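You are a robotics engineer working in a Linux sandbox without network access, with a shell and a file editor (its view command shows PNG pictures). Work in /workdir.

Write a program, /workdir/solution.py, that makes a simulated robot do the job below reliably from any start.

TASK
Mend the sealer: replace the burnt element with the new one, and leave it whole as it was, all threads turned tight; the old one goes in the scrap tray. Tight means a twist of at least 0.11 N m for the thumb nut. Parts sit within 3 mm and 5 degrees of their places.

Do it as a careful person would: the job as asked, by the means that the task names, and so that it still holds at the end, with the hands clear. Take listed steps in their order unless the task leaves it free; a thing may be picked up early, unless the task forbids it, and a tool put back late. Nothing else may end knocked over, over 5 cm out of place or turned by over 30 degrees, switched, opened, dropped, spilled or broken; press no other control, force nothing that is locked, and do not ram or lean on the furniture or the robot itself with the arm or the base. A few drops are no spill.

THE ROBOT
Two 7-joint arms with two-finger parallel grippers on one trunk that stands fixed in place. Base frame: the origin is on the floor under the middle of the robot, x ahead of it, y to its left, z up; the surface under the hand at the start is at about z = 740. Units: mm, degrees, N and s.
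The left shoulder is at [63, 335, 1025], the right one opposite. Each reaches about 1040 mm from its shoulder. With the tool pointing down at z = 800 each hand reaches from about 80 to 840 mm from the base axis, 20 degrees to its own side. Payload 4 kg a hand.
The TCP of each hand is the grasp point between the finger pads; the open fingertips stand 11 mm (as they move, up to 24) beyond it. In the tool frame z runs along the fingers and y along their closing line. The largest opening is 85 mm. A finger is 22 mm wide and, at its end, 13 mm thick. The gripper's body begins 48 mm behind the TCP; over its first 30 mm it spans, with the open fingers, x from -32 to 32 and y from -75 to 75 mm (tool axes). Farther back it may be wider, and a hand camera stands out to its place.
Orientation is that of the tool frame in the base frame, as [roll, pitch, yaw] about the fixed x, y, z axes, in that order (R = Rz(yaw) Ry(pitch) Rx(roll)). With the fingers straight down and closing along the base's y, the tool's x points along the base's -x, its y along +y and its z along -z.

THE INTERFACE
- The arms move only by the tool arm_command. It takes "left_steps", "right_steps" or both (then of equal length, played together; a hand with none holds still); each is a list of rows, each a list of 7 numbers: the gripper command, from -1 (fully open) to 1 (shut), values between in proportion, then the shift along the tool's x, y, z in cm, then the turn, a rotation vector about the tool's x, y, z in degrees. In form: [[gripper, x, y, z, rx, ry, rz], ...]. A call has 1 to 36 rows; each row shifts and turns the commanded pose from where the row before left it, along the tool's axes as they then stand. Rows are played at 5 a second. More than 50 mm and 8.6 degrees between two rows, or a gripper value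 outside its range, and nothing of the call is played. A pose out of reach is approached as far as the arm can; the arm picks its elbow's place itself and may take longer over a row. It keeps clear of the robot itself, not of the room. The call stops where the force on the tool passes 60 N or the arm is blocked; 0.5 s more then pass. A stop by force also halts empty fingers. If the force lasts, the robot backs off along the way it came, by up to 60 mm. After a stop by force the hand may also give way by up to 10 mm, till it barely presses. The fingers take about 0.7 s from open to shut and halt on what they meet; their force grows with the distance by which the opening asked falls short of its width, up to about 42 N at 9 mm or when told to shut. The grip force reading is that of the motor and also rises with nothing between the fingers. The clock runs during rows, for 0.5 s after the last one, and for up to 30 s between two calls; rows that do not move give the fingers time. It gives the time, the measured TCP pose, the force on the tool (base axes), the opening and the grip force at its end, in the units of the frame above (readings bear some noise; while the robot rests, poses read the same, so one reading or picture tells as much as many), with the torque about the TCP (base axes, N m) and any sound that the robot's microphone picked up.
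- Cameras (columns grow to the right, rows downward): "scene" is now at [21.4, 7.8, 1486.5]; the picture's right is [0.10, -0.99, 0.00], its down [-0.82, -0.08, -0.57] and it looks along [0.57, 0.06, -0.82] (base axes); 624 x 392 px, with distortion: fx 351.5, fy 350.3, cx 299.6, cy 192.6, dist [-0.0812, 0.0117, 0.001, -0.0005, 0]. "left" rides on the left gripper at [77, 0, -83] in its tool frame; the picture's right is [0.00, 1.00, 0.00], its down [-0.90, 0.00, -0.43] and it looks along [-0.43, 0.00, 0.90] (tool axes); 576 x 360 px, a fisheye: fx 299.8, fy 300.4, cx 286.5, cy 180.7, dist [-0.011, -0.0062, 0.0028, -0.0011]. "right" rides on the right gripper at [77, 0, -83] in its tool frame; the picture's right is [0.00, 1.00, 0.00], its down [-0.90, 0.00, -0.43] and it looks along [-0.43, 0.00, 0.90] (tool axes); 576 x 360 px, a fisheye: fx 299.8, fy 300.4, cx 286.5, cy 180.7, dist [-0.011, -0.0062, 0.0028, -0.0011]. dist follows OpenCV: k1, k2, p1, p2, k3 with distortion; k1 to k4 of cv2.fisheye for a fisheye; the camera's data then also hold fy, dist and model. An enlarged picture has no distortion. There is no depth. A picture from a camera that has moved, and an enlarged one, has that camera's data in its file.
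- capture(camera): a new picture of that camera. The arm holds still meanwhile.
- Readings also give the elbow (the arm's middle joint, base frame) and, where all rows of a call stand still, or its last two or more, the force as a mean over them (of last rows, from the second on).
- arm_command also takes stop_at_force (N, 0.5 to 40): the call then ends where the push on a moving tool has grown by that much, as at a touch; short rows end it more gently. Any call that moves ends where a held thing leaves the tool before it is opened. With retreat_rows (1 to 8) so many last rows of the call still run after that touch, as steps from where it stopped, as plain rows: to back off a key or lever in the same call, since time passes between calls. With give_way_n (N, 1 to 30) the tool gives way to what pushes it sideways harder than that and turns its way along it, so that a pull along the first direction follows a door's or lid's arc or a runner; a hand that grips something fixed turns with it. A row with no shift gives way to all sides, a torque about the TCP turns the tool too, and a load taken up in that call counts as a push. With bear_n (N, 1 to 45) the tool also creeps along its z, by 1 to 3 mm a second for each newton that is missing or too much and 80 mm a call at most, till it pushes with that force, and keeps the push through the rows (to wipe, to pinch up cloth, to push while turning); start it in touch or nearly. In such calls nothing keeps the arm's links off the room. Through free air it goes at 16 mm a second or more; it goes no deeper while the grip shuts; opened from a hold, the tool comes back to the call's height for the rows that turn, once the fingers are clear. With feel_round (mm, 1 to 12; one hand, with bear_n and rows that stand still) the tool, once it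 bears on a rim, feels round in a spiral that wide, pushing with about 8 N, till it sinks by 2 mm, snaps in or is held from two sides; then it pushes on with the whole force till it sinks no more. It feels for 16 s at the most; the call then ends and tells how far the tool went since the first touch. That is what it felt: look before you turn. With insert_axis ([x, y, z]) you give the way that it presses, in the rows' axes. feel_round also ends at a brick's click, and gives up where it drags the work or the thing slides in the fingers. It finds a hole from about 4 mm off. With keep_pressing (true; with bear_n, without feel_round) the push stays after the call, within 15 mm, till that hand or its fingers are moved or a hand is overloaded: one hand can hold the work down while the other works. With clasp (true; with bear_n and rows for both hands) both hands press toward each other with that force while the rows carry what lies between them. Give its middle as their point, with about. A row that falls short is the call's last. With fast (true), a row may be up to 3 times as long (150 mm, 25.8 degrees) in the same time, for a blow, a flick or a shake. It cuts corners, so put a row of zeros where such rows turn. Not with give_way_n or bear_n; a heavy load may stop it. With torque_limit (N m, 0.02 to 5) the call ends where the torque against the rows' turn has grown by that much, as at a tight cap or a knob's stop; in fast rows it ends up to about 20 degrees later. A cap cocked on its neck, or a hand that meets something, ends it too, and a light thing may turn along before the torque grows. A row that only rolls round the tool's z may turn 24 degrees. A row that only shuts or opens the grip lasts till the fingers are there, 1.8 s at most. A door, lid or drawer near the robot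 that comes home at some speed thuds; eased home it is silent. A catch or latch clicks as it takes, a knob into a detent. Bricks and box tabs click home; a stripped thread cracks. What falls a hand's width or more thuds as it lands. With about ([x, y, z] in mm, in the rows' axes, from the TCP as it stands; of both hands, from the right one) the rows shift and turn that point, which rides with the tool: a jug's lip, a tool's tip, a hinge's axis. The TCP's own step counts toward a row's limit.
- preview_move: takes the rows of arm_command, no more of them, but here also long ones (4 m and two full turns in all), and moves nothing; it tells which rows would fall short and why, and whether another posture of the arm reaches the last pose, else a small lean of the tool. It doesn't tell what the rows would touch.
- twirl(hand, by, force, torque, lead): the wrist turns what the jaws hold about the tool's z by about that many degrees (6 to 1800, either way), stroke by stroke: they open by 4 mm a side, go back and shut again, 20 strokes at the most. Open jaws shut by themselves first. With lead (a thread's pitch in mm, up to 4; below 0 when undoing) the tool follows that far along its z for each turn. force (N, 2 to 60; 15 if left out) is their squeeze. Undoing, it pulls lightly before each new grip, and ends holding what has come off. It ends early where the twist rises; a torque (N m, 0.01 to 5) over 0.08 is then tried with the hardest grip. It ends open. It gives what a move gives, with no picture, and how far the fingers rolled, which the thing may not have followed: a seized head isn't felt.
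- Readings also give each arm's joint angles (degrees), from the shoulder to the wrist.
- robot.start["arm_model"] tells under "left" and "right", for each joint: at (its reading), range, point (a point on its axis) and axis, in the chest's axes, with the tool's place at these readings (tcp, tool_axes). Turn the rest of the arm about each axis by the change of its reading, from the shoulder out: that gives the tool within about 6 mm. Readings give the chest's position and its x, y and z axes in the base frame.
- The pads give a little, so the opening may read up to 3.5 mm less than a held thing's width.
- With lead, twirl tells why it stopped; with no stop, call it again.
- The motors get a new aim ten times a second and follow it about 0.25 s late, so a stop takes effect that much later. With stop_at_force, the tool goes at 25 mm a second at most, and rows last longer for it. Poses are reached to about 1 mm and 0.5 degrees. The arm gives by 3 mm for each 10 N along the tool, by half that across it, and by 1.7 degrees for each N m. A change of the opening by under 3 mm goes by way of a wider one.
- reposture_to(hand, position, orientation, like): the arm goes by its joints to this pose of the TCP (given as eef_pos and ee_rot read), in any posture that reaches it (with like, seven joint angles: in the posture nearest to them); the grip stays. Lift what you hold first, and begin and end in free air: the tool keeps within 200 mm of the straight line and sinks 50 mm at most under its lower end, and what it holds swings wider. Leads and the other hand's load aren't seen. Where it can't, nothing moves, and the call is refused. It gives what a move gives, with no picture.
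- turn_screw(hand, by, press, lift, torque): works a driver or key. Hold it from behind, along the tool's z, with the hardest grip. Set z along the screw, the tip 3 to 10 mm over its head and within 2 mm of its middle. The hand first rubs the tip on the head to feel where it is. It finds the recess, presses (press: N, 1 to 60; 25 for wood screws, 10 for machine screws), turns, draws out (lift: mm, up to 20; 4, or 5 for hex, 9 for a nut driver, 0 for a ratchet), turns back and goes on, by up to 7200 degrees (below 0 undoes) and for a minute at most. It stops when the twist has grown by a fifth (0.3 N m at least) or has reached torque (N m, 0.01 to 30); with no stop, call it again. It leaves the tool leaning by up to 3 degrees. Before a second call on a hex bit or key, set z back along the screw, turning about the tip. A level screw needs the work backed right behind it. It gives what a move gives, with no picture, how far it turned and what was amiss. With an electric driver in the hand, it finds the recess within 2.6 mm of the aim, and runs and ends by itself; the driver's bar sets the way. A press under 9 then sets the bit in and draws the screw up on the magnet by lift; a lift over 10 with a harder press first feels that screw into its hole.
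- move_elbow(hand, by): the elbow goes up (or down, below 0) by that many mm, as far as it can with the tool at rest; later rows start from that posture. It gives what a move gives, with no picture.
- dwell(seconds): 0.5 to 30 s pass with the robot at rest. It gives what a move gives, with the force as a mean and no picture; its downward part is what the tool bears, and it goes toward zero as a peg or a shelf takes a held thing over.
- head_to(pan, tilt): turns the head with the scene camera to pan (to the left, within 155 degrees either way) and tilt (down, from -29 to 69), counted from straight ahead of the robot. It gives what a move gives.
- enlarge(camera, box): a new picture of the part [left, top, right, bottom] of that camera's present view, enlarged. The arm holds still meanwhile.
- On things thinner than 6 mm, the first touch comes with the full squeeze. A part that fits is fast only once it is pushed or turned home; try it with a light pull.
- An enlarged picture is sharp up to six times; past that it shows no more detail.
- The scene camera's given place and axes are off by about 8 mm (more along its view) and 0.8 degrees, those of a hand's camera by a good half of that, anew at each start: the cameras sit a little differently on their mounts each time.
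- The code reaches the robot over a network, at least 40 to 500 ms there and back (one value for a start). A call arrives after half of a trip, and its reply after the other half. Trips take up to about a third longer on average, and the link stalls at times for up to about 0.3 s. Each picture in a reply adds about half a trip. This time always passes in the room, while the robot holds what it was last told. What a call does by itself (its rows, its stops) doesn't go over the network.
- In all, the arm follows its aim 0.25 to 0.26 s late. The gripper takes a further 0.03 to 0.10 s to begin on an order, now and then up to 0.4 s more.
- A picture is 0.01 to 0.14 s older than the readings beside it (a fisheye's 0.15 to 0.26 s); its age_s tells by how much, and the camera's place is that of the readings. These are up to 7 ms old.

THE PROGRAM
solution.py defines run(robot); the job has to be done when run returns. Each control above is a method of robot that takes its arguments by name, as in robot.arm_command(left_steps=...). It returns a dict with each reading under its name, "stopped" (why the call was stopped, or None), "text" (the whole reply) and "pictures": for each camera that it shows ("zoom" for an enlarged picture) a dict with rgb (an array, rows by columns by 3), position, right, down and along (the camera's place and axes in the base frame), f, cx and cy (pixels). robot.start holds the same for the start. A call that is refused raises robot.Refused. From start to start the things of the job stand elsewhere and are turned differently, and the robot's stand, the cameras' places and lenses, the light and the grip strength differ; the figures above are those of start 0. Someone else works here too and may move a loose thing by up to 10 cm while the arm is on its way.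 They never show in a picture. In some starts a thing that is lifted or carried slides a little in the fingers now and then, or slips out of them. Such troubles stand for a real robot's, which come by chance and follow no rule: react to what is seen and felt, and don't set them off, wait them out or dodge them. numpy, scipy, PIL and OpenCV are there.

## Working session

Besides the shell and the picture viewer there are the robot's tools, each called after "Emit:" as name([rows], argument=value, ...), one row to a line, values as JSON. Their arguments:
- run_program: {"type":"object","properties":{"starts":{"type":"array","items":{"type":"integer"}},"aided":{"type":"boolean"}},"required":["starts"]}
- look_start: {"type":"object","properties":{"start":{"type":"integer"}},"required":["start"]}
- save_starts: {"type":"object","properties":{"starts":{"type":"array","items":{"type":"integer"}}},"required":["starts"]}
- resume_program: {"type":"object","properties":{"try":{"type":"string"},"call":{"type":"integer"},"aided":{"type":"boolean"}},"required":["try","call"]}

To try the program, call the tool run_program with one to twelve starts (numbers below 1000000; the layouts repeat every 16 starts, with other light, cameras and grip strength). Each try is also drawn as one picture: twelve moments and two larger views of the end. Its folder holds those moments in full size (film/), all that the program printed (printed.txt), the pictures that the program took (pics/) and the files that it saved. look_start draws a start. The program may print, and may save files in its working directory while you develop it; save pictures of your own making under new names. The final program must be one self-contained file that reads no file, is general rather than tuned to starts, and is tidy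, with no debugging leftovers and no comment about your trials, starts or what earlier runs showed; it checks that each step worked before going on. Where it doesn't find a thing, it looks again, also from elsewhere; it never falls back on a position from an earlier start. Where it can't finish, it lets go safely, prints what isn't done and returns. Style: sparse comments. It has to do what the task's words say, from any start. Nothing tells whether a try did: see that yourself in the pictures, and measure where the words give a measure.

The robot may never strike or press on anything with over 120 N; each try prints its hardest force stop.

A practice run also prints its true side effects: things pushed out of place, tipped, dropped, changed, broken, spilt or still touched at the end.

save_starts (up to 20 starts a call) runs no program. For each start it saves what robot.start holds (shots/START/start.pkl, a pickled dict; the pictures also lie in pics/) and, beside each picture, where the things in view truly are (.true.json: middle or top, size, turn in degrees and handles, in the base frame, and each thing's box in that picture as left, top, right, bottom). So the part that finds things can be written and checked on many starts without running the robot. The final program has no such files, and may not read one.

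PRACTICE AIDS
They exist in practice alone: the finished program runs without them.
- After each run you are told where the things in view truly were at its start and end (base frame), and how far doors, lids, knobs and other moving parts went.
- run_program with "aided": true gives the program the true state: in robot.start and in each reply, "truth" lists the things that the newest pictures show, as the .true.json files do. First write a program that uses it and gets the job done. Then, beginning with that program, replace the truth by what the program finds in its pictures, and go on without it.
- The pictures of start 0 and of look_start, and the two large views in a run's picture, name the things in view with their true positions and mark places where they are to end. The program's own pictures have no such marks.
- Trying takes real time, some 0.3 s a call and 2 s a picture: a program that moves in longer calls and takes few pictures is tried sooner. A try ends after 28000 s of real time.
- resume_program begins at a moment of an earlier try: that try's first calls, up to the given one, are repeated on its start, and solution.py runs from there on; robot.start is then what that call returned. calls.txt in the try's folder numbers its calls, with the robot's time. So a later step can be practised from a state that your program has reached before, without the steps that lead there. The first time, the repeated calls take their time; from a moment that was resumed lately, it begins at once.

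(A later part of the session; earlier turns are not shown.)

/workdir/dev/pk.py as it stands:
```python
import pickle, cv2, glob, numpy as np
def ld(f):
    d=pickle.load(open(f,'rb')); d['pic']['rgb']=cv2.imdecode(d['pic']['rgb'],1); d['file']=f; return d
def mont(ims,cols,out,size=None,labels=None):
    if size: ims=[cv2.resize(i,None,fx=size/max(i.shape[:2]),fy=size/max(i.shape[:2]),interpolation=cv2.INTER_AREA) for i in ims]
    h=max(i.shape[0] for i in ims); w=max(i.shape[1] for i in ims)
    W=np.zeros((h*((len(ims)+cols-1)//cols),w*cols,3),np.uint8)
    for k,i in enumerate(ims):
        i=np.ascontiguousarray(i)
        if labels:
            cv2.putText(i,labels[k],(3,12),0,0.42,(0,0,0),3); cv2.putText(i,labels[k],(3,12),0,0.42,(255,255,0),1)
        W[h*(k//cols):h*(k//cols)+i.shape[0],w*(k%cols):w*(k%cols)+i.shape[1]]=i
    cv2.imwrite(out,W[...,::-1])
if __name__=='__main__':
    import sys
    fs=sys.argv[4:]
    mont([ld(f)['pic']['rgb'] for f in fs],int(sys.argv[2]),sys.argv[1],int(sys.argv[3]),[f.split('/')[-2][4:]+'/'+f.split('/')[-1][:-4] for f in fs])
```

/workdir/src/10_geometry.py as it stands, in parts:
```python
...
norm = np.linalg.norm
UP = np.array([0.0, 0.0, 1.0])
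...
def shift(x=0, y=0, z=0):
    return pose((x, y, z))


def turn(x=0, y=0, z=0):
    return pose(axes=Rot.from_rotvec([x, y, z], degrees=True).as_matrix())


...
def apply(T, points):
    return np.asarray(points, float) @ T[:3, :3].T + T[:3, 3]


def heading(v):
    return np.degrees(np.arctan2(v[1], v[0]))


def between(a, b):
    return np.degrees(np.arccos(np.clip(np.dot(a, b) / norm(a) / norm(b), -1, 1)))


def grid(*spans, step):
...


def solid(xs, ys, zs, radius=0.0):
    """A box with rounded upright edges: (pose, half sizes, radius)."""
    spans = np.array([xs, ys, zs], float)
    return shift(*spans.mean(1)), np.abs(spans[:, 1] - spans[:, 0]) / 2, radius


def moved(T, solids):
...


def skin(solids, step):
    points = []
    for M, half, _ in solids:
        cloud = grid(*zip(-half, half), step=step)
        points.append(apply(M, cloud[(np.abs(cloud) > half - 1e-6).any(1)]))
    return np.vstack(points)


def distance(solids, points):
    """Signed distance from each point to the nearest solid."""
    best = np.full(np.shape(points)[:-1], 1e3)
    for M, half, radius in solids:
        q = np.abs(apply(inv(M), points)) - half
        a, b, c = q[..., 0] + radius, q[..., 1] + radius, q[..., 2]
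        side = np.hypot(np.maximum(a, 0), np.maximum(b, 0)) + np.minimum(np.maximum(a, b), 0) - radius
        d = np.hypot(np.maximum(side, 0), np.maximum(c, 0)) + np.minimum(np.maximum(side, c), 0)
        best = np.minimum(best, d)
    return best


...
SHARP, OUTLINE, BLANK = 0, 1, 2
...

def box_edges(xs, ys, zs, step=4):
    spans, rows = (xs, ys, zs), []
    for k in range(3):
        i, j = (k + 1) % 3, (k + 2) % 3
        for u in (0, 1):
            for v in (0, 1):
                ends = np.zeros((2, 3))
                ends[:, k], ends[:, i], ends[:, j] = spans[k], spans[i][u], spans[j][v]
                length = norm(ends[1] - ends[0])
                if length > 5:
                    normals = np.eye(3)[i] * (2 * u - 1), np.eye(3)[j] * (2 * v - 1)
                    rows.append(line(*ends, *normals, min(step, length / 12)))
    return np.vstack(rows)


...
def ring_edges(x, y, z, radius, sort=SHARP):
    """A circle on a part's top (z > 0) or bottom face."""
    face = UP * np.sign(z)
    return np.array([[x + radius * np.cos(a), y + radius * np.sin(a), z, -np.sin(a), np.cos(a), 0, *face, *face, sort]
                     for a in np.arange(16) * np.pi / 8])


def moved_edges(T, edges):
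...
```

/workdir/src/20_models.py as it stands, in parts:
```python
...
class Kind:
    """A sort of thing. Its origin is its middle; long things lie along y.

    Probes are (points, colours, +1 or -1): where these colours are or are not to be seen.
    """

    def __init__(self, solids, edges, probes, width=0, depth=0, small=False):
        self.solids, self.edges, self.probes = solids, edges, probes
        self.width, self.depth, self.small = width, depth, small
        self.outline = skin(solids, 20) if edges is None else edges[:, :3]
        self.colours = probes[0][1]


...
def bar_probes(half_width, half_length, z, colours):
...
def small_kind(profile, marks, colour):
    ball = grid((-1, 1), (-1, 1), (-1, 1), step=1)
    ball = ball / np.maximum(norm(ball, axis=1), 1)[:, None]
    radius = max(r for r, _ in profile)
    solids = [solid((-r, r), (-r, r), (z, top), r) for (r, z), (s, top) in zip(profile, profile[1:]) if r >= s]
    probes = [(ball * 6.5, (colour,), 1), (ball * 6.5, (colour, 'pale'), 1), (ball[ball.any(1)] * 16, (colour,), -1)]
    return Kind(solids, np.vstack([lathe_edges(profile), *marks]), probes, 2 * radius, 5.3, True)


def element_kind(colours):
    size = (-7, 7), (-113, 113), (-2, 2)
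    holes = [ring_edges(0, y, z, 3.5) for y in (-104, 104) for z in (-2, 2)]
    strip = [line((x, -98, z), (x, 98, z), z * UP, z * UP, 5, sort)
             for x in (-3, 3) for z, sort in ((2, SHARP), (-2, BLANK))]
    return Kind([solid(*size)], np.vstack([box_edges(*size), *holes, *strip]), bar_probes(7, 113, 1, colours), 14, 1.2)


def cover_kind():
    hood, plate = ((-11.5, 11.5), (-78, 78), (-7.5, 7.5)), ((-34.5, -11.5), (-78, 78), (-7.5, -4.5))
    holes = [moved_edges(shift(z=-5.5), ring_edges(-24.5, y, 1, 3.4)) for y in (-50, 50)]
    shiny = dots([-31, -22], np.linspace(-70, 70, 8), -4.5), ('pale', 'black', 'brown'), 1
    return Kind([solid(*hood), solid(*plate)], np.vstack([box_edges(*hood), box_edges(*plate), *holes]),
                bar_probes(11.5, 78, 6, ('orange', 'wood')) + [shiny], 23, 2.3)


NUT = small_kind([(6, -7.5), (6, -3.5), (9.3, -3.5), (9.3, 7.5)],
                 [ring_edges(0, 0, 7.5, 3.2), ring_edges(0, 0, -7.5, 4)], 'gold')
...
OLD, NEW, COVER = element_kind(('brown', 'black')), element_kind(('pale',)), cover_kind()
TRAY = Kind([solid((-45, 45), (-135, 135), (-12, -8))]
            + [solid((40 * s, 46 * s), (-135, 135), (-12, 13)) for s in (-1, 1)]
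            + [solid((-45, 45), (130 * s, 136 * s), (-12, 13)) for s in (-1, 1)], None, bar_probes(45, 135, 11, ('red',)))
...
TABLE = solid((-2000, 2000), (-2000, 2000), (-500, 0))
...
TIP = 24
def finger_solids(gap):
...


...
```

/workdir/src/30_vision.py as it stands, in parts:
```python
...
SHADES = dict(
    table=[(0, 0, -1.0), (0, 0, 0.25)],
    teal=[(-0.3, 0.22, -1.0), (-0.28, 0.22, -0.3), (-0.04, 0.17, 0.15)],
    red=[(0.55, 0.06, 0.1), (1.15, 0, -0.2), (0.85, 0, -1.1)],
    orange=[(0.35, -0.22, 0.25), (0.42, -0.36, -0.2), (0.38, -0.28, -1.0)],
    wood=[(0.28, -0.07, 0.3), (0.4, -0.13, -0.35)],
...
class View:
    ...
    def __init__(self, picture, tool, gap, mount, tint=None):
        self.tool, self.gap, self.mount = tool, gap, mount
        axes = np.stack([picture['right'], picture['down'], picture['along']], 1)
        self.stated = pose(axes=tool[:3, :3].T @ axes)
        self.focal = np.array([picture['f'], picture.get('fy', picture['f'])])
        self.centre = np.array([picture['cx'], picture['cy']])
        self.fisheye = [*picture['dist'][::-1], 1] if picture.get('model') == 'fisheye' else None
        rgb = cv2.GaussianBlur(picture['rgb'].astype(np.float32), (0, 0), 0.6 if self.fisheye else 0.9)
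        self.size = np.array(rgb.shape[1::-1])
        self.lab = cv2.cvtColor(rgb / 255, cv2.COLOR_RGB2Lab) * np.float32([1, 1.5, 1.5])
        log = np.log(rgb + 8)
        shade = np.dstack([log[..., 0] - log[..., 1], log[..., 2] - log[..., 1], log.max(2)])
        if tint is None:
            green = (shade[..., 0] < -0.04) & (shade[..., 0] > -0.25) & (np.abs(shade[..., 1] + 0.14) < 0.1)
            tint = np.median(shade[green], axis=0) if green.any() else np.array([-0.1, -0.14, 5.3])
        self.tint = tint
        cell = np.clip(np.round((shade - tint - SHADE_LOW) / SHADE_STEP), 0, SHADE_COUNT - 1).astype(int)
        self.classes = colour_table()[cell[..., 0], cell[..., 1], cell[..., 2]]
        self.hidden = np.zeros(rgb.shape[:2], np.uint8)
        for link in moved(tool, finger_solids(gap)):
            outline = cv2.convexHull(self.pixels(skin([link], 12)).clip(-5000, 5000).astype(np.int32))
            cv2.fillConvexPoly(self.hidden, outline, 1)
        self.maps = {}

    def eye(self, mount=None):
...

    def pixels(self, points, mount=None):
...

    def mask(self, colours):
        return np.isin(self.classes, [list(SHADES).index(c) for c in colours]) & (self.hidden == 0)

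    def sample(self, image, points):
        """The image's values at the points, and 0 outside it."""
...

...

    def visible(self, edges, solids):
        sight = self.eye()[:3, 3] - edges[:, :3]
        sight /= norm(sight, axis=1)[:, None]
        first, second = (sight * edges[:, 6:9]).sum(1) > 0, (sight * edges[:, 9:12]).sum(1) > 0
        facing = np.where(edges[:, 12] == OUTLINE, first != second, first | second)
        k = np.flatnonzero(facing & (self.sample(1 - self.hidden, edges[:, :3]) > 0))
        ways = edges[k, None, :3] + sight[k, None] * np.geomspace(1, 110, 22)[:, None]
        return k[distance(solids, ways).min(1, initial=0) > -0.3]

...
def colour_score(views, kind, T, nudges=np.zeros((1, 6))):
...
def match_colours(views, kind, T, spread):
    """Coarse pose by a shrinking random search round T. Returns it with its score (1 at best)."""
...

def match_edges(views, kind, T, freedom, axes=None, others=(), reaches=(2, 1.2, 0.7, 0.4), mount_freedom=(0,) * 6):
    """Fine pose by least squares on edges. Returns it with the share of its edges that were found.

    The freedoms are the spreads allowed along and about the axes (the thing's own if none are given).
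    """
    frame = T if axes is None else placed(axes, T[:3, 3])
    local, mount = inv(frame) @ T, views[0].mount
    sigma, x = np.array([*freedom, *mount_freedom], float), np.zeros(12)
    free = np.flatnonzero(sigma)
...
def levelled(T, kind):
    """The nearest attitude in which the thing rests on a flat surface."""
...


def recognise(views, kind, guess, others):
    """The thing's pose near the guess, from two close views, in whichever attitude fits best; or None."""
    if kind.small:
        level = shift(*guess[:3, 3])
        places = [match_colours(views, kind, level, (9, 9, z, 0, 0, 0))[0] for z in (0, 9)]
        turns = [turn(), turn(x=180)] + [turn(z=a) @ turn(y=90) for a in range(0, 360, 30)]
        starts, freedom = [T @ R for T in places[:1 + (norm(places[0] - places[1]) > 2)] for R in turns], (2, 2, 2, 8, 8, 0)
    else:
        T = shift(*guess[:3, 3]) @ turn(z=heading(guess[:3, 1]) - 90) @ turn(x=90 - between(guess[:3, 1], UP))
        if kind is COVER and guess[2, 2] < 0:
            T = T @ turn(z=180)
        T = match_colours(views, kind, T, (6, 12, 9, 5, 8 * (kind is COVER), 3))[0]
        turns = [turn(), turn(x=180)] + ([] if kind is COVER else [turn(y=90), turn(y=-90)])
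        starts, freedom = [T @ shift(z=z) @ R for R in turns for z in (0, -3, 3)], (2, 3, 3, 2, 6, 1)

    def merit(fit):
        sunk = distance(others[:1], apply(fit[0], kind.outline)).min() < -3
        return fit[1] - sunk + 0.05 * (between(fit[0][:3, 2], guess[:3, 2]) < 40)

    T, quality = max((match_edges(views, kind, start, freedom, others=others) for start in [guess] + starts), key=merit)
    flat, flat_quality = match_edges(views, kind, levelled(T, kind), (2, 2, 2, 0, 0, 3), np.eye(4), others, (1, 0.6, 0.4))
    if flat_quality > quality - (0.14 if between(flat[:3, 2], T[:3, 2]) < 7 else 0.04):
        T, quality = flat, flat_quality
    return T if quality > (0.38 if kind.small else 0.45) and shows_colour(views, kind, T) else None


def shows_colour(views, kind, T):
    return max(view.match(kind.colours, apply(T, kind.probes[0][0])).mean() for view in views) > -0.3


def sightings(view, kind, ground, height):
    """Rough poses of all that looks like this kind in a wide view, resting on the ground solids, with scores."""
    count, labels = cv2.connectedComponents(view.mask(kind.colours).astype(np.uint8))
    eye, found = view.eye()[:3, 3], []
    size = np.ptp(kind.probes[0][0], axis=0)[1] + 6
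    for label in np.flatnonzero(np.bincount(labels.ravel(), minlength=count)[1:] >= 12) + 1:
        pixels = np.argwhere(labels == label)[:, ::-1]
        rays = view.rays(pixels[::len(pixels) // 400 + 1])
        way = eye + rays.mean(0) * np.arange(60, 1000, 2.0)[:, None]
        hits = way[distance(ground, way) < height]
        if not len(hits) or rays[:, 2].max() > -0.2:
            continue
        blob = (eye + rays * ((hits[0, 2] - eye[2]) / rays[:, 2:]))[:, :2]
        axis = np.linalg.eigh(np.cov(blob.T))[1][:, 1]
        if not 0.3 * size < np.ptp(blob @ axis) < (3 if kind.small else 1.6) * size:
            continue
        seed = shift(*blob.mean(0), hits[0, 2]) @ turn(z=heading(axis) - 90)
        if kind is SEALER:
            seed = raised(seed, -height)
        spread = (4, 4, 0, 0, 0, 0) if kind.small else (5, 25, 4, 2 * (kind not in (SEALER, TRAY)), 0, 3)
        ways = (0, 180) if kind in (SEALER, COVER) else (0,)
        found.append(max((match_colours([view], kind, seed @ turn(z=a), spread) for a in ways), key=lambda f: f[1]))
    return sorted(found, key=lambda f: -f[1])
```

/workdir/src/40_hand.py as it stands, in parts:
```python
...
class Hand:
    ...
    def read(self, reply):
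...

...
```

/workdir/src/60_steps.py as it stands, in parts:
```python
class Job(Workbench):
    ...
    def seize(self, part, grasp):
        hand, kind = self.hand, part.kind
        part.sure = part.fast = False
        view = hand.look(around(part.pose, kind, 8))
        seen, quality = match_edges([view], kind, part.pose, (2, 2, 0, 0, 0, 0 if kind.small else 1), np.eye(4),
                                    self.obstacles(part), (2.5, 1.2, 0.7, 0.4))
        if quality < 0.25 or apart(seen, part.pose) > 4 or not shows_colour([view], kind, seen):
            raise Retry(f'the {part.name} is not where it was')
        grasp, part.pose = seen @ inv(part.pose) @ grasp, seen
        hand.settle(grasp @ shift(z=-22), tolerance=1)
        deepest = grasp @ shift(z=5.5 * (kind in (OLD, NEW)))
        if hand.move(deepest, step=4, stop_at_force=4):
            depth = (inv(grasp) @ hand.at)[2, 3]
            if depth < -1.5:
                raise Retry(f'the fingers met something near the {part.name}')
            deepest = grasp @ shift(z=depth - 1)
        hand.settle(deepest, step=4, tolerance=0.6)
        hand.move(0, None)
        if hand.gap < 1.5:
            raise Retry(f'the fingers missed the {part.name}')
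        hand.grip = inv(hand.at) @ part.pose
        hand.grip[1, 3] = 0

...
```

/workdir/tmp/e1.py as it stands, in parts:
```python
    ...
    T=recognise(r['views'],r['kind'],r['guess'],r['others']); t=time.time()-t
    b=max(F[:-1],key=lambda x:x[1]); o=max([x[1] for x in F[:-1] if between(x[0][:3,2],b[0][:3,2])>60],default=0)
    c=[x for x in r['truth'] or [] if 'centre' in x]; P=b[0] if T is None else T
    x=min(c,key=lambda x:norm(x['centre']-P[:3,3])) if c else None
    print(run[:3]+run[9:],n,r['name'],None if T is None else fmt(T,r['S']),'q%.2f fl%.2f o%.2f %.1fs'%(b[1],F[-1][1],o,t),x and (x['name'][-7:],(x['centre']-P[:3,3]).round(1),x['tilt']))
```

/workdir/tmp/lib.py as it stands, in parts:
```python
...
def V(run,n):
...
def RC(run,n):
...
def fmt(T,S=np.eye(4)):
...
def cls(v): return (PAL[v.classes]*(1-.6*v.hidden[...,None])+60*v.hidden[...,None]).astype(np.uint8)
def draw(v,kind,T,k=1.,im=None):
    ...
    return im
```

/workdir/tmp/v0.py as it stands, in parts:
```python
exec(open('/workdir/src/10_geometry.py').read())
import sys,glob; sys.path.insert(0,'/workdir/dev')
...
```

View /workdir/tmp/a.png

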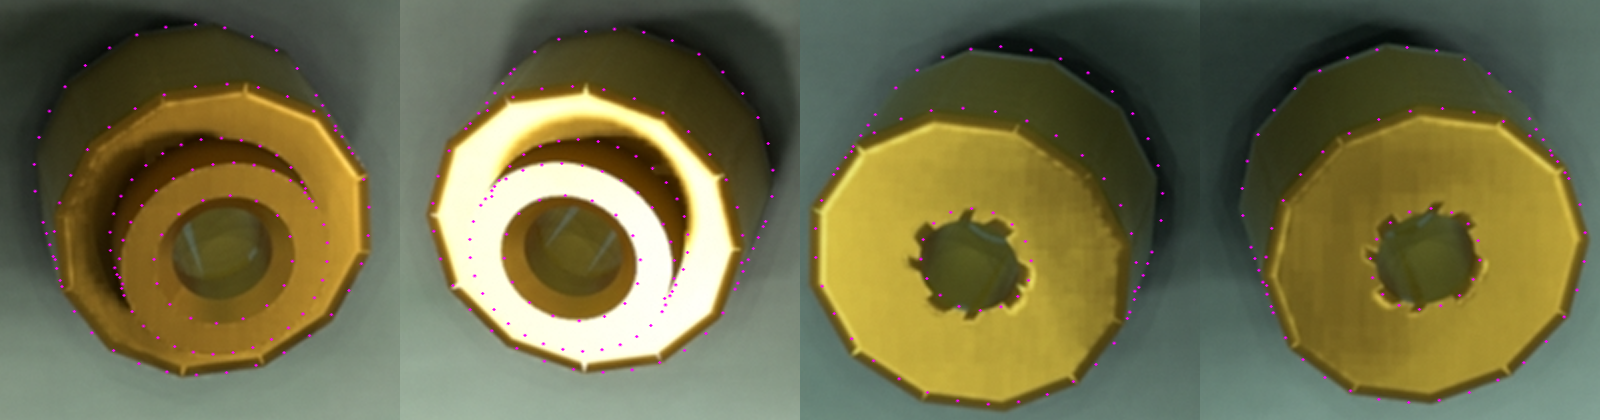

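```bash
cd /workdir; cat > tmp/v7.py <<'E'
exec(open('/workdir/tmp/lib.py').read())
r=RC('012_start0',32); S=r['S']; vs=r['views']
for z in (0,9): print(fmt(match_colours(vs,NUT,shift(*r['guess'][:3,3]),(9,9,z,0,0,0))[0],S))
T=S@shift(-99,-110.1,7.5)@turn(x=180)
for d in ((0,0,0),(1,0,0),(2,0,0),(-2,0,0),(0,2,0),(0,0,2),(3,0,0)):
    for fr,re in (((2,2,2,8,8,0),(2,1.2,.7,.4)),((2,2,0,0,0,0),(2,1.2,.7,.4)),((2,2,0,0,0,0),(3,2,1.2,.7,.4))):
        F,q=match_edges(vs,NUT,shift(*d)@T,fr,others=r['others'],reaches=re); print(d,fmt(F,S),round(q,2),end=' | ')
    print()
mont([cls(v) for v in vs],2,'/workdir/tmp/a.png',300)
E
python tmp/v7.py
```

```text
<-95.9 -110.4 7.0 y-0.0 z0.0@0>
<-96.1 -110.2 4.2 y-0.0 z0.0@0>
(0, 0, 0) <-98.9 -110.0 8.0 y-180.0 z179.5@160> 0.66 | (0, 0, 0) <-99.0 -110.1 7.5 y-180.0 z180.0@-90> 0.62 | (0, 0, 0) <-99.0 -110.1 7.5 y-180.0 z180.0@-90> 0.62 | 
(1, 0, 0) <-98.9 -110.0 8.0 y-180.0 z179.5@158> 0.67 | (1, 0, 0) <-99.0 -110.1 7.5 y-180.0 z180.0@-90> 0.62 | (1, 0, 0) <-99.0 -110.1 7.5 y-180.0 z180.0@-90> 0.62 | 
(2, 0, 0) <-98.3 -110.2 7.3 y-179.9 z172.3@-172> 0.4 | (2, 0, 0) <-97.5 -110.2 7.5 y-180.0 z180.0@-90> 0.32 | (2, 0, 0) <-99.0 -110.0 7.5 y-180.0 z180.0@-90> 0.62 | 
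(-2, 0, 0) <-99.7 -110.3 7.6 y-179.9 z171.9@11> 0.39 | (-2, 0, 0) <-100.7 -110.8 7.5 y-180.0 z180.0@-90> 0.26 | (-2, 0, 0) <-100.3 -110.6 7.5 y-180.0 z180.0@-90> 0.27 | 
(0, 2, 0) <-99.1 -109.2 7.4 y-180.0 z171.7@-87> 0.37 | (0, 2, 0) <-98.9 -108.5 7.5 y-180.0 z180.0@-90> 0.26 | (0, 2, 0) <-99.0 -110.0 7.5 y-180.0 z180.0@-90> 0.61 | 
(0, 0, 2) <-98.9 -110.0 8.1 y-180.0 z179.4@162> 0.67 | (0, 0, 2) <-98.4 -110.0 9.5 y-180.0 z180.0@-90> 0.45 | (0, 0, 2) <-98.4 -110.0 9.5 y-180.0 z180.0@-90> 0.47 | 
(3, 0, 0) <-96.5 -110.0 8.4 y-180.1 z172.2@170> 0.29 | (3, 0, 0) <-96.2 -110.1 7.5 y-180.0 z180.0@-90> 0.22 | (3, 0, 0) <-96.2 -110.3 7.5 y-180.0 z180.0@-90> 0.23 | 
```

```bash
cd /workdir; python - <<'E'
p='src/30_vision.py'; s=open(p).read()
s=s.replace('''    def visible(self, edges, solids):''','''    @functools.cached_property
    def contrast(self):
        blur = self.focal[0] / 1200 + 0.5
        lab = cv2.GaussianBlur(self.lab, (0, 0), blur)
        slope = np.sqrt(sum((g ** 2).sum(2) for g in np.gradient(lab, axis=(0, 1))))
        return np.tanh(slope * blur / 2.5) * (1 - self.hidden)

    def visible(self, edges, solids):''')
s=s.replace('''def match_edges(''','''def slide(views, kind, T, others, span):
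    """T shifted, by up to the span along each axis, to where its edges lie on the most contrast."""
    shifts = grid(*((-s, s) for s in span), step=0.9)
    edges, score = moved_edges(T, kind.edges[kind.edges[:, 12] != BLANK]), -1e-3 * norm(shifts, axis=1)
    for view in views:
        points = edges[view.visible(edges, moved(T, kind.solids) + list(others)), :3]
        score += view.sample(view.contrast, points[::len(points) // 90 + 1] + shifts[:, None]).sum(1)
    return shift(*shifts[score.argmax()]) @ T


def match_edges(''')
a=s.index("    if kind.small:\n        level"); b=s.index("    def merit(fit)")
s=s[:a]+'''    if kind.small:
        T = match_colours(views, kind, shift(*guess[:3, 3]), (9, 9, 4, 0, 0, 0))[0]
        turns, freedom = [turn(z=a) @ turn(y=90) for a in range(0, 360, 24)], (2, 2, 2, 8, 8, 0)
    else:
        T = shift(*guess[:3, 3]) @ turn(z=heading(guess[:3, 1]) - 90) @ turn(x=90 - between(guess[:3, 1], UP))
        if kind is COVER and guess[2, 2] < 0:
            T = T @ turn(z=180)
        T = match_colours(views, kind, T, (6, 12, 9, 5, 8 * (kind is COVER), 3))[0]
        turns, freedom = [turn(y=90), turn(y=-90), turn(y=180), turn(z=180) @ turn(y=90)], (2, 3, 3, 2, 6, 1)
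    starts = [slide(views, kind, T @ R, others, (4.5, 4.5, 4.5)) for R in [turn(), turn(x=180)] + turns]

'''+s[b:]
s=s.replace("T, quality = max((match_edges(views, kind, start, freedom, others=others) for start in [guess] + starts), key=merit)",
"T, quality = max((match_edges(views, kind, T, freedom, others=others) for T in [guess, T] + starts), key=merit)")
open(p,'w').write(s)
E
sed -i 's/    T=recognise(r\[.views.\],r\[.kind.\],r\[.guess.\]/    G=r["guess"] if not os.environ.get("OFF") else shift(*np.random.default_rng(n).normal(0,4,3))@r["guess"]\n    T=recognise(r["views"],r["kind"],G/' tmp/e1.py; python tmp/e1.py '012*' > tmp/o1 & OFF=1 python tmp/e1.py '012*' > tmp/o2; wait; cut -c1-110 tmp/o1; echo; cut -c1-75 tmp/o2
```

```text
0120 15 NEW <-198.8 185.3 16.4 y-0.0 z0.0@13> q0.72 fl0.71 o0.63 3.8s ('element', array([-0.2,  0.2, -0.1]), 0
0120 19 CLIP <-107.6 50.3 9.3 y-0.1 z0.0@-3> q0.78 fl0.78 o0.58 3.6s ('er clip', array([-0.8, -0.1, -0. ]), 0)
0120 23 CLIP <-112.2 -50.3 9.5 y-0.3 z0.0@-112> q0.83 fl0.83 o0.62 3.9s ('er clip', array([-0.3,  0.4, -0.5]),
0120 27 COVER <-50.4 -260.9 7.2 y-0.0 z0.0@-3> q0.79 fl0.68 o0.63 4.6s ('t cover', array([-11.2,  -0.1,  -0.2]
0120 32 NUT <-98.9 -110.0 8.0 y-180.1 z180.0@-17> q0.67 fl0.66 o0.51 5.3s ('umb nut', array([ 0.4,  0.1, -1. ]
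0120 36 NUT <-108.1 101.2 7.6 y0.1 z0.0@144> q0.59 fl0.59 o0.34 5.0s ('umb nut', array([-0.1, -0. , -0.3]), 0)
0120 46 OLD <-130.4 240.5 2.8 y0.1 z0.0@15> q0.77 fl0.66 o0.75 3.5s ('element', array([-0.5, -0.3, -0.5]), 0)
0120 53 OLD <-100.4 -436.2 8.3 y-91.3 z100.2@-91> q0.55 fl0.32 o0.34 4.3s (' bundle', array([ -1.3, -17.7,   3
0120 57 OLD <-91.6 -436.8 6.8 y-91.3 z98.6@-91> q0.52 fl0.23 o0.22 4.0s (' bundle', array([-10.1, -17.1,   5.2
0120 60 OLD None q0.56 fl0.24 o0.30 4.3s (' bundle', array([  5.2, -17.2,   9.2]), 90)
0120 64 OLD <-97.1 -436.5 6.2 y-91.4 z98.2@-91> q0.55 fl0.27 o0.34 4.4s (' bundle', array([ -4.6, -17.5,   5.8
0120 68 OLD <-98.8 -438.1 16.4 y-91.3 z99.5@-91> q0.58 fl0.33 o0.34 4.1s (' bundle', array([ -2.9, -15.9,  -4.
0120 72 OLD <-95.6 -436.3 7.5 y-91.4 z98.9@-91> q0.56 fl0.31 o0.34 5.2s (' bundle', array([ -6.1, -17.6,   4.6
0120 76 OLD <-94.5 -436.5 6.9 y-91.4 z98.6@-91> q0.54 fl0.29 o0.33 4.5s (' bundle', array([ -7.2, -17.5,   5.1
0125 15 NEW <-199.1 185.2 16.4 y0.0 z0.0@-178> q0.75 fl0.71 o0.65 4.3s ('element', array([0.4, 0. , 0.1]), 0)
0125 19 CLIP <-109.8 49.7 9.0 y0.1 z0.0@-180> q0.84 fl0.84 o0.62 4.1s ('er clip', array([-0.1, -0.6,  0.6]), 0
0125 23 CLIP <-109.3 -49.9 9.1 y0.1 z0.0@77> q0.86 fl0.84 o0.62 4.0s ('er clip', array([-0.7,  0. ,  0.5]), 0)
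0125 27 COVER <-79.9 -239.6 6.7 y0.2 z0.0@-10> q0.79 fl0.71 o0.64 5.0s ('t cover', array([-11.6,  -0.6,   1.1]
0125 31 NUT <-109.5 -109.8 7.9 y-0.2 z0.0@-17> q0.67 fl0.64 o0.38 5.2s ('umb nut', array([ 0.7, -0.5, -0.1]), 
0125 35 NUT <-109.1 109.7 8.2 y-224.8 z0.0@-13> q0.60 fl0.61 o0.36 5.2s ('umb nut', array([ 0.3,  0.4, -0.6]),
0125 45 OLD <-127.5 251.1 2.4 y-0.2 z0.0@-158> q0.79 fl0.73 o0.78 4.3s ('element', array([-0.1,  0. ,  0.1]), 
0125 49 OLD <-122.6 251.5 2.5 y-0.0 z0.0@6> q0.78 fl0.73 o0.76 4.6s ('element', array([-0. , -0.4,  0.1]), 0)
0125 55 OLD <-204.0 -146.5 6.5 y4.6 z0.0@-1> q0.81 fl0.75 o0.67 3.9s ('element', array([ 0.8, -0.2,  0.1]), 0)
0125 59 NEW <0.5 0.4 67.8 y0.1 z0.0@1> q0.83 fl0.78 o0.79 4.2s ('element', array([ 0.5, -0.5,  0.7]), 0)
0125 63 NUT <-0.1 104.2 78.7 y-0.2 z0.0@74> q0.59 fl0.58 o0.35 5.0s ('umb nut', array([ 0.3, -0.3, -0.2]), 0)
0125 67 NUT <0.0 -103.5 78.4 y0.2 z0.0@6> q0.65 fl0.64 o0.35 4.8s ('umb nut', array([ 0.1, -0.5,  0.4]), 0)
0125 71 COVER <-0.4 -0.5 64.6 y0.1 z0.0@-3> q0.76 fl0.70 o0.57 4.8s ('element', array([1.4, 0.5, 4. ]), 0)
0125 75 CLIP <-24.8 -49.9 70.1 y-0.3 z0.0@-11> q0.78 fl0.71 o0.51 3.5s ('er clip', array([-0.2, -0.2,  0.4]), 
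0125 79 CLIP <-24.7 50.1 70.6 y0.5 z0.0@-179> q0.83 fl0.78 o0.58 3.3s ('er clip', array([-0.2, -0.1, -0.1]), 0

0120 15 NEW <-198.8 185.3 16.4 y-0.0 z0.0@-175> q0.72 fl0.71 o0.63 3.7s ('e
0120 19 CLIP <-107.6 50.3 9.3 y-0.1 z0.0@-111> q0.78 fl0.78 o0.58 4.1s ('er
0120 23 CLIP <-112.2 -50.3 9.5 y-0.3 z0.0@-146> q0.83 fl0.83 o0.62 3.6s ('e
0120 27 COVER <-50.4 -260.9 7.2 y-0.0 z0.0@-20> q0.78 fl0.68 o0.63 4.5s ('t
0120 32 NUT <-98.9 -110.0 8.0 y-180.2 z180.0@-7> q0.67 fl0.67 o0.50 5.1s ('
0120 36 NUT <-108.1 101.2 7.6 y0.1 z0.0@-25> q0.59 fl0.59 o0.33 4.8s ('umb 
0120 46 OLD <-130.4 240.5 2.8 y0.1 z0.0@91> q0.77 fl0.66 o0.75 3.7s ('eleme
0120 53 OLD <-100.5 -436.2 8.3 y88.6 z100.1@-91> q0.55 fl0.32 o0.36 3.7s ('
0120 57 OLD <-91.0 -436.8 7.0 y-91.3 z98.5@-91> q0.51 fl0.23 o0.24 3.3s (' 
0120 60 OLD None q0.55 fl0.24 o0.30 4.0s (' bundle', array([  5.2, -17.1,  
0120 64 OLD <-99.1 -436.4 6.2 y-91.4 z98.3@-91> q0.55 fl0.27 o0.34 4.0s (' 
0120 68 OLD <-98.7 -438.1 16.4 y-91.3 z99.5@-91> q0.58 fl0.33 o0.27 4.2s ('
0120 72 OLD <-95.6 -436.3 7.4 y-91.4 z98.9@-91> q0.56 fl0.30 o0.30 4.4s (' 
0120 76 OLD <-93.8 -436.5 6.9 y88.6 z98.6@-91> q0.55 fl0.29 o0.22 4.6s (' b
0125 15 NEW <-199.1 185.2 16.5 y0.0 z0.0@-175> q0.75 fl0.71 o0.65 4.4s ('el
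0125 19 CLIP <-109.8 49.7 9.0 y0.1 z0.0@6> q0.84 fl0.83 o0.62 3.8s ('er cli
0125 23 CLIP <-109.3 -49.9 9.1 y0.1 z0.0@174> q0.86 fl0.84 o0.62 4.2s ('er 
0125 27 COVER <-79.9 -239.6 6.7 y0.2 z0.0@174> q0.78 fl0.71 o0.71 4.8s ('t 
0125 31 NUT <-109.5 -109.8 7.9 y-225.3 z0.0@23> q0.68 fl0.64 o0.39 5.2s ('u
0125 35 NUT <-109.1 109.7 8.2 y-0.0 z0.0@139> q0.60 fl0.61 o0.37 5.0s ('umb
0125 45 OLD <-127.5 251.1 2.4 y-0.2 z0.0@14> q0.79 fl0.73 o0.78 4.3s ('elem
0125 49 OLD <-122.6 251.5 2.5 y-0.0 z0.0@5> q0.78 fl0.73 o0.76 4.3s ('eleme
0125 55 OLD <-204.0 -146.5 6.5 y4.6 z0.0@1> q0.81 fl0.75 o0.51 4.4s ('eleme
0125 59 NEW <0.5 0.4 67.8 y0.1 z0.0@180> q0.78 fl0.78 o0.77 4.2s ('element'
0125 63 NUT <-0.1 104.2 78.7 y-0.3 z0.0@-142> q0.59 fl0.58 o0.31 4.9s ('umb
0125 67 NUT <0.0 -103.5 78.4 y0.2 z0.0@-108> q0.66 fl0.64 o0.32 5.2s ('umb 
0125 71 COVER <-0.4 -0.5 64.5 y0.1 z0.0@-7> q0.76 fl0.70 o0.57 4.7s ('eleme
0125 75 CLIP <-24.8 -49.9 70.1 y-0.2 z0.0@-0> q0.77 fl0.71 o0.51 3.3s ('er 
0125 79 CLIP <-24.7 50.1 70.6 y0.1 z0.0@164> q0.83 fl0.78 o0.58 3.6s ('er c
```

```bash
cd /workdir; python - <<'E'
p='src/30_vision.py'; s=open(p).read()
a=s.index("    def merit(fit)"); b=s.index("def sightings")
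s=s[:a]+'''    def merit(fit):
        T, quality = fit
        sunk = distance(others[:1], apply(T, kind.outline)).min() < -3
        return quality + 0.5 * shape_score(views, kind, T) - sunk + 0.04 * (between(T[:3, 2], guess[:3, 2]) < 40)

    T, quality = max((match_edges(views, kind, T, freedom, others=others) for T in [guess, T] + starts), key=merit)
    flat, flat_quality = match_edges(views, kind, levelled(T, kind), (2, 2, 2, 0, 0, 3), np.eye(4), others, (1, 0.6, 0.4))
    if flat_quality > quality - (0.14 if between(flat[:3, 2], T[:3, 2]) < 7 else 0.04):
        T, quality = flat, flat_quality
    return T if quality > 0.4 and shape_score(views, kind, T) > 0.35 else None


def shape_score(views, kind, T):
    """How well the thing's colours fill its silhouette and end there (1 at best)."""
    scores = []
    for view in views:
        inside = view.silhouette(moved(T, kind.solids))
        band = 4 * view.focal[0] / norm(T[:3, 3] - view.eye()[:3, 3])
        away = cv2.distanceTransform(1 - inside, cv2.DIST_L2, 3)
        share = lambda colours, region: view.mask(colours)[region].sum() / (1 + (view.hidden[region] == 0).sum())
        scores.append(share(kind.colours + kind.sheen, inside > 0) - share(kind.colours, (away > band / 6) & (away < band)))
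    return np.mean(scores)


'''+s[b:]
s=s.replace('''        self.hidden = np.zeros(rgb.shape[:2], np.uint8)
        for link in moved(tool, finger_solids(gap)):
            outline = cv2.convexHull(self.pixels(skin([link], 12)).clip(-5000, 5000).astype(np.int32))
            cv2.fillConvexPoly(self.hidden, outline, 1)
''','''        self.hidden = self.silhouette(moved(tool, finger_solids(gap)))
''')
s=s.replace('''    def mask(self, colours):''','''    def silhouette(self, solids):
        image = np.zeros(self.size[::-1], np.uint8)
        for one in solids:
            outline = self.pixels(skin([one], 5 if one[2] else 15)).round().clip(-5000, 5000)
            cv2.fillConvexPoly(image, cv2.convexHull(outline.astype(np.int32)), 1)
        return image

    def mask(self, colours):''')
s=s.replace('''        return np.isin(self.classes, [list(SHADES).index(c) for c in colours]) & (self.hidden == 0)''','''        return np.array([name in colours for name in SHADES])[self.classes] & (self.hidden == 0)''')
open(p,'w').write(s)
p='src/10_geometry.py'; s=open(p).read()
s=s.replace('''    for M, half, _ in solids:
        cloud = grid(*zip(-half, half), step=step)
        points.append(apply(M, cloud[(np.abs(cloud) > half - 1e-6).any(1)]))
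''','''    for M, half, radius in solids:
        cloud = grid(*zip(-half, half), step=step)
        if radius:
            cloud[:, :2] *= radius / np.maximum(norm(cloud[:, :2], axis=1), radius)[:, None]
        points.append(apply(M, cloud[distance([(np.eye(4), half, radius)], cloud) > -1e-3]))
''')
s=s.replace('"""A box with rounded upright edges: (pose, half sizes, radius)."""','"""A box, or with a radius an upright cylinder: (pose, half sizes, radius)."""')
s=s.replace("def box_edges(xs, ys, zs, step=4):","def box_edges(xs, ys, zs, step=8):")
s=s.replace("for a in np.arange(16) * np.pi / 8])","for a in np.arange(20) * np.pi / 10])")
open(p,'w').write(s)
p='src/20_models.py'; s=open(p).read()
s=s.replace('''    Probes are (points, colours, +1 or -1): where these colours are or are not to be seen.
''','''    Probes are (points, colours, +1 or -1): where these colours are or are not to be seen.
    The sheen holds the colours that its shiny faces may take on besides.
''')
s=s.replace('''width=0, depth=0, small=False):
        self.solids, self.edges, self.probes = solids, edges, probes''','''width=0, depth=0, sheen=('pale',), small=False):
        self.solids, self.edges, self.probes, self.sheen = solids, edges, probes, sheen''')
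s=s.replace("2 * radius, 5.3, True)","2 * radius, 5.3, small=True)")
s=s.replace("z * UP, z * UP, 5, sort)","z * UP, z * UP, 8, sort)")
s=s.replace("bar_probes(7, 113, 1, colours), 14, 1.2)","bar_probes(7, 113, 1, colours),\n                14, 1.2, ('black',))")
s=s.replace("+ [shiny], 23, 2.3)","+ [shiny], 23, 2.3, shiny[1])")
open(p,'w').write(s)
p='src/60_steps.py'; s=open(p).read()
s=s.replace("not shows_colour([view], kind, seen)","shape_score([view], kind, seen) < 0.25")
open(p,'w').write(s)
p='tmp/e1.py'; s=open(p).read()
s=s.replace("b=max(F[:-1],key=lambda x:x[1]); o=max([x[1] for x in F[:-1] if between(x[0][:3,2],b[0][:3,2])>60],default=0)",
"G=[(*x,shape_score(r['views'],r['kind'],x[0])) for x in F[:-1]]; K=lambda x:x[1]+.5*x[2]; b=max(G,key=K); o=max([x for x in G if between(x[0][:3,2],b[0][:3,2])>60],key=K)")
s=s.replace("'q%.2f fl%.2f o%.2f %.1fs'%(b[1],F[-1][1],o,t)","'q%.2f s%.2f fl%.2f | o%.2f s%.2f z%.0f %.1fs'%(b[1],b[2],F[-1][1],o[1],o[2],between(o[0][:3,2],UP),t)")
s=s.replace("x and (x['name'][-7:],(x['centre']-P[:3,3]).round(1),x['tilt'])","x and (x['centre']-P[:3,3]).round(1), x and x['tilt']")
open(p,'w').write(s)
E
python tmp/e1.py '012_start0' > tmp/o1 & python tmp/e1.py '012_start5' > tmp/o2; wait; cat tmp/o1 tmp/o2
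```

```text
0120 15 NEW <-198.8 185.3 16.3 y-0.0 z0.0@-170> q0.72 s0.94 fl0.71 | o0.35 s0.94 z179 3.1s [-0.3  0.2  0. ] 0
0120 19 CLIP <-107.6 50.3 9.3 y-0.1 z0.0@74> q0.78 s0.59 fl0.78 | o0.55 s0.60 z180 4.7s [-0.8 -0.1 -0. ] 0
0120 23 CLIP <-112.2 -50.3 9.5 y-0.3 z0.0@-112> q0.82 s0.62 fl0.82 | o0.59 s0.62 z179 4.2s [-0.3  0.4 -0.5] 0
0120 27 COVER <-50.4 -260.9 7.1 y-0.1 z0.0@-142> q0.74 s0.99 fl0.67 | o0.56 s0.92 z178 3.7s [-11.1  -0.1  -0.1] 0
0120 32 NUT <-98.9 -110.0 8.0 y-180.2 z180.0@-5> q0.67 s0.98 fl0.67 | o0.51 s0.97 z2 5.6s [ 0.4  0.1 -1. ] 180
0120 36 NUT <-108.1 101.2 7.7 y0.2 z0.0@179> q0.61 s0.96 fl0.57 | o0.31 s0.97 z176 5.4s [-0.1 -0.  -0.4] 0
0120 46 OLD <-130.4 240.5 2.7 y0.1 z0.0@-126> q0.75 s0.83 fl0.65 | o0.73 s0.33 z96 3.0s [-0.6 -0.3 -0.4] 0
0120 53 OLD None q0.55 s0.30 fl0.28 | o0.24 s0.33 z9 3.3s [  1.1 -17.8   3.6] 90
0120 57 OLD None q0.48 s0.28 fl0.19 | o0.19 s0.31 z6 3.0s [-10.5 -16.2  -1.1] 90
0120 60 OLD None q0.58 s0.35 fl0.27 | o0.23 s0.36 z4 3.2s [  3.3 -15.7  -2.7] 90
0120 64 OLD None q0.55 s0.29 fl0.26 | o0.25 s0.30 z7 3.4s [ -3.6 -17.5   5.7] 90
0120 68 OLD None q0.56 s0.35 fl0.28 | o0.24 s0.35 z81 4.1s [ -5.7 -15.8  -4.4] 90
0120 72 OLD None q0.55 s0.31 fl0.27 | o0.24 s0.32 z8 3.7s [ -6.1 -17.6   4.3] 90
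0120 76 OLD <-98.0 -437.0 10.7 y88.3 z98.6@-91> q0.48 s0.40 fl0.25 | o0.25 s0.34 z171 4.5s [ -3.7 -17.    1.3] 90
0125 15 NEW <-199.1 185.2 16.3 y0.0 z0.0@-174> q0.76 s0.91 fl0.73 | o0.64 s0.50 z95 3.3s [0.4 0.  0.2] 0
0125 19 CLIP <-109.8 49.7 9.0 y0.1 z0.0@-180> q0.84 s0.60 fl0.84 | o0.59 s0.61 z179 4.6s [-0.1 -0.6  0.6] 0
0125 23 CLIP <-109.3 -49.9 9.1 y0.1 z0.0@77> q0.86 s0.59 fl0.84 | o0.60 s0.60 z179 4.0s [-0.7  0.   0.5] 0
0125 27 COVER <-80.0 -239.6 6.6 y0.0 z0.0@175> q0.73 s0.99 fl0.68 | o0.67 s0.94 z179 3.5s [-11.5  -0.6   1.2] 0
0125 31 NUT <-109.5 -109.8 7.9 y-225.4 z0.0@-161> q0.68 s0.97 fl0.64 | o0.38 s0.97 z176 4.9s [ 0.7 -0.4 -0.1] 0
0125 35 NUT <-109.0 109.7 8.4 y-224.8 z0.0@-9> q0.60 s0.97 fl0.61 | o0.35 s0.97 z176 5.4s [ 0.2  0.4 -0.8] 0
0125 45 OLD <-127.5 251.1 2.3 y-0.2 z0.0@175> q0.80 s0.86 fl0.75 | o0.75 s0.34 z94 3.3s [-0.1  0.1  0.2] 0
0125 49 OLD <-122.6 251.5 2.4 y0.0 z0.0@-14> q0.76 s0.87 fl0.75 | o0.72 s0.35 z96 3.4s [-0.  -0.3  0.2] 0
0125 55 OLD <-204.0 -146.5 6.3 y4.6 z0.0@-3> q0.81 s0.77 fl0.75 | o0.74 s0.31 z97 3.2s [ 0.8 -0.2  0.3] 0
0125 59 NEW <0.5 0.4 68.0 y0.1 z0.0@178> q0.78 s0.90 fl0.78 | o0.81 s0.49 z96 3.1s [ 0.5 -0.5  0.6] 0
0125 63 NUT <-0.1 104.2 78.7 y-0.3 z0.0@-81> q0.59 s0.93 fl0.57 | o0.28 s0.89 z93 5.9s [ 0.3 -0.3 -0.1] 0
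0125 67 NUT <0.0 -103.5 78.4 y0.3 z0.0@98> q0.63 s0.94 fl0.63 | o0.30 s0.92 z92 6.9s [ 0.1 -0.5  0.4] 0
0125 71 COVER <-0.4 -0.5 64.4 y0.1 z0.0@11> q0.71 s1.00 fl0.68 | o0.60 s0.91 z178 3.9s [1.4 0.4 4.1] 0
0125 75 CLIP <-24.8 -49.9 70.1 y-0.3 z0.0@-11> q0.78 s0.66 fl0.71 | o0.49 s0.70 z179 4.7s [-0.2 -0.2  0.4] 0
0125 79 CLIP <-24.7 50.1 70.6 y0.1 z0.0@175> q0.83 s0.69 fl0.78 | o0.55 s0.73 z179 6.8s [-0.2 -0.1 -0.1] 0
```

```bash
cd /workdir; cat > tmp/v6.py <<'E'
exec(open('/workdir/tmp/lib.py').read())
ims=[]
r=RC('012_start5',27); T=recognise(r['views'],COVER,r['guess'],r['others'])
for v in r['views']: ims.append(draw(v,COVER,T,1.3))
mont(ims,2,'/workdir/tmp/a.png')
E
python tmp/v6.py
```

```text
(no output)
```

View /workdir/tmp/a.png

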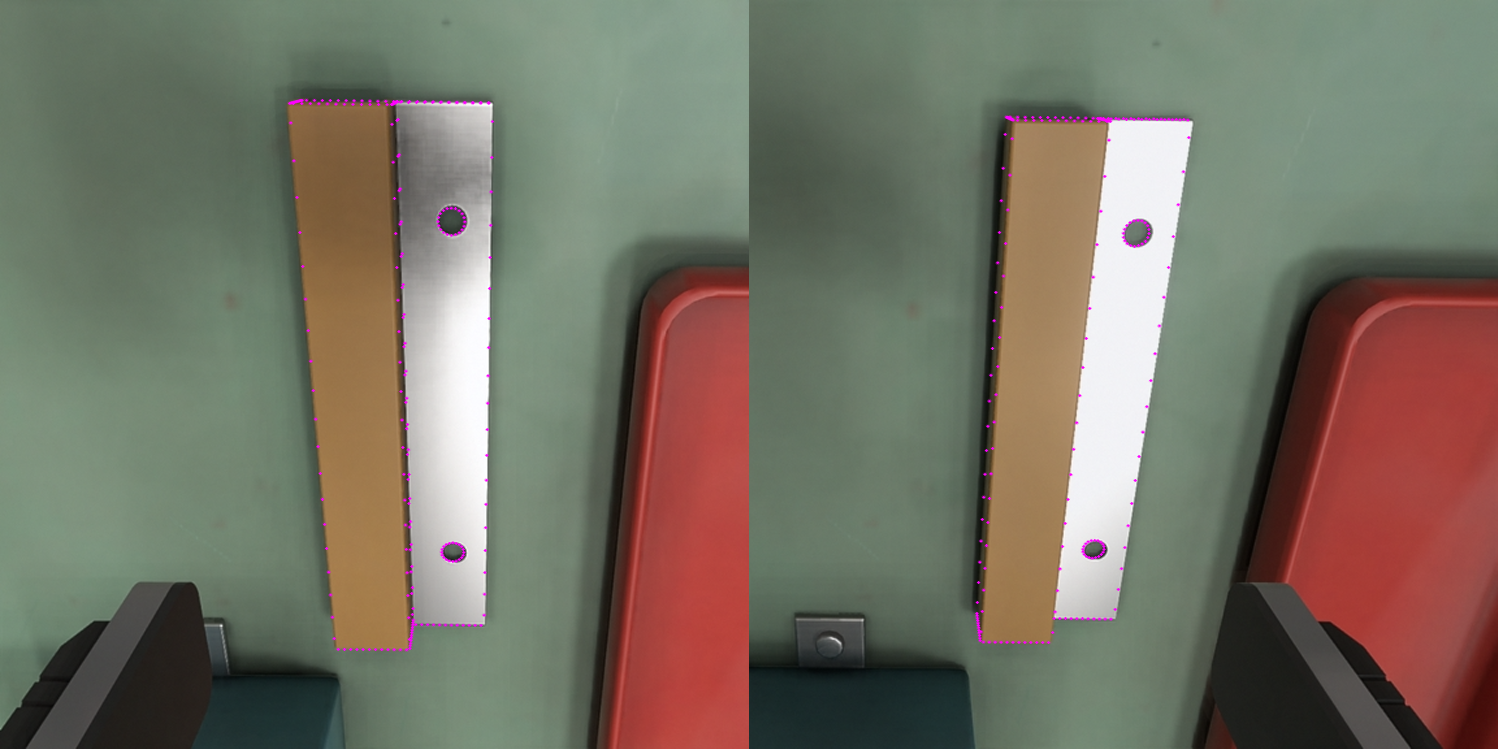

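```bash
cd /workdir; cat > tmp/v8.py <<'E'
exec(open('/workdir/tmp/lib.py').read())
for run,S in (('012_start0',shift(584,-10,740)),('012_start5',shift(634,40,740))):
  for n in range(38,54):
    v=V(run,n)
    if not v.fisheye or v.gap>20 or v.tool[2,3]>900: continue
    true=S@shift(-199,-145,12)
    E=v.tool@shift(-26,0,TIP-6.7)@turn(z=90)
    print(run,n,fmt(v.tool,S),'raw',colour_score([v],TRAY,true)); v.maps={}
    v.hidden|=v.silhouette(moved(E,[solid((-9,9),(-118,118),(-3,3))]))
    print('  masked',colour_score([v],TRAY,true))
    for d in ((0,0),(20,0),(0,40),(-50,-50),(70,70),(0,-100),(100,0)):
        T,s=match_colours([v],TRAY,true@shift(*d),(40,50,0,0,0,6)); print('  ',d,fmt(T,true),round(s,2),colour_score([v],TRAY,true@shift(*d)))
    print([(fmt(T,true),round(s,2)) for T,s in sightings(v,TRAY,moved(S,[TABLE]),12)])
    break
E
python tmp/v8.py
```

```text
012_start0 40 <-198.5 -172.9 99.0 y89.5 z179.8@90> raw [0.18]
  masked [0.22]
   (0, 0) <-1.1 0.5 0.0 y0.0 z0.0@0> 0.35 [0.22]
   (20, 0) <-1.1 0.6 0.0 y0.2 z0.0@0> 0.35 [-0.05]
   (0, 40) <-1.2 0.8 0.0 y0.2 z0.0@0> 0.35 [0.19]
   (-50, -50) <-1.4 0.6 0.0 y0.2 z0.0@0> 0.35 [0.03]
   (70, 70) <-1.3 0.7 0.0 y0.1 z0.0@0> 0.35 [0.05]
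   (0, -100) <0.0 -138.0 0.0 y-0.4 z0.0@0> 0.32 [0.22]
   (100, 0) <3.5 0.5 0.0 y-0.5 z0.0@0> 0.35 [-0.06]
[('<1.1 -80.6 -3.2 y3.1 z0.0@0>', np.float32(0.23))]
012_start5 39 <-200.5 -170.2 96.1 y89.7 z179.8@63> raw [0.32]
  masked [0.36]
   (0, 0) <2.5 2.2 0.0 y0.2 z0.0@0> 0.48 [0.36]
   (20, 0) <2.9 2.1 0.0 y0.2 z0.0@0> 0.48 [0.1]
   (0, 40) <2.4 2.3 0.0 y0.3 z0.0@0> 0.48 [0.21]
   (-50, -50) <2.4 2.1 0.0 y0.3 z0.0@0> 0.48 [0.03]
   (70, 70) <3.0 2.2 0.0 y0.3 z0.0@0> 0.48 [0.05]
   (0, -100) <2.8 -132.3 0.0 y0.5 z0.0@0> 0.33 [0.23]
   (100, 0) <3.0 2.2 0.0 y0.2 z0.0@0> 0.48 [-0.01]
[('<0.4 -63.1 -1.9 y2.1 z0.0@0>', np.float32(0.25))]
```

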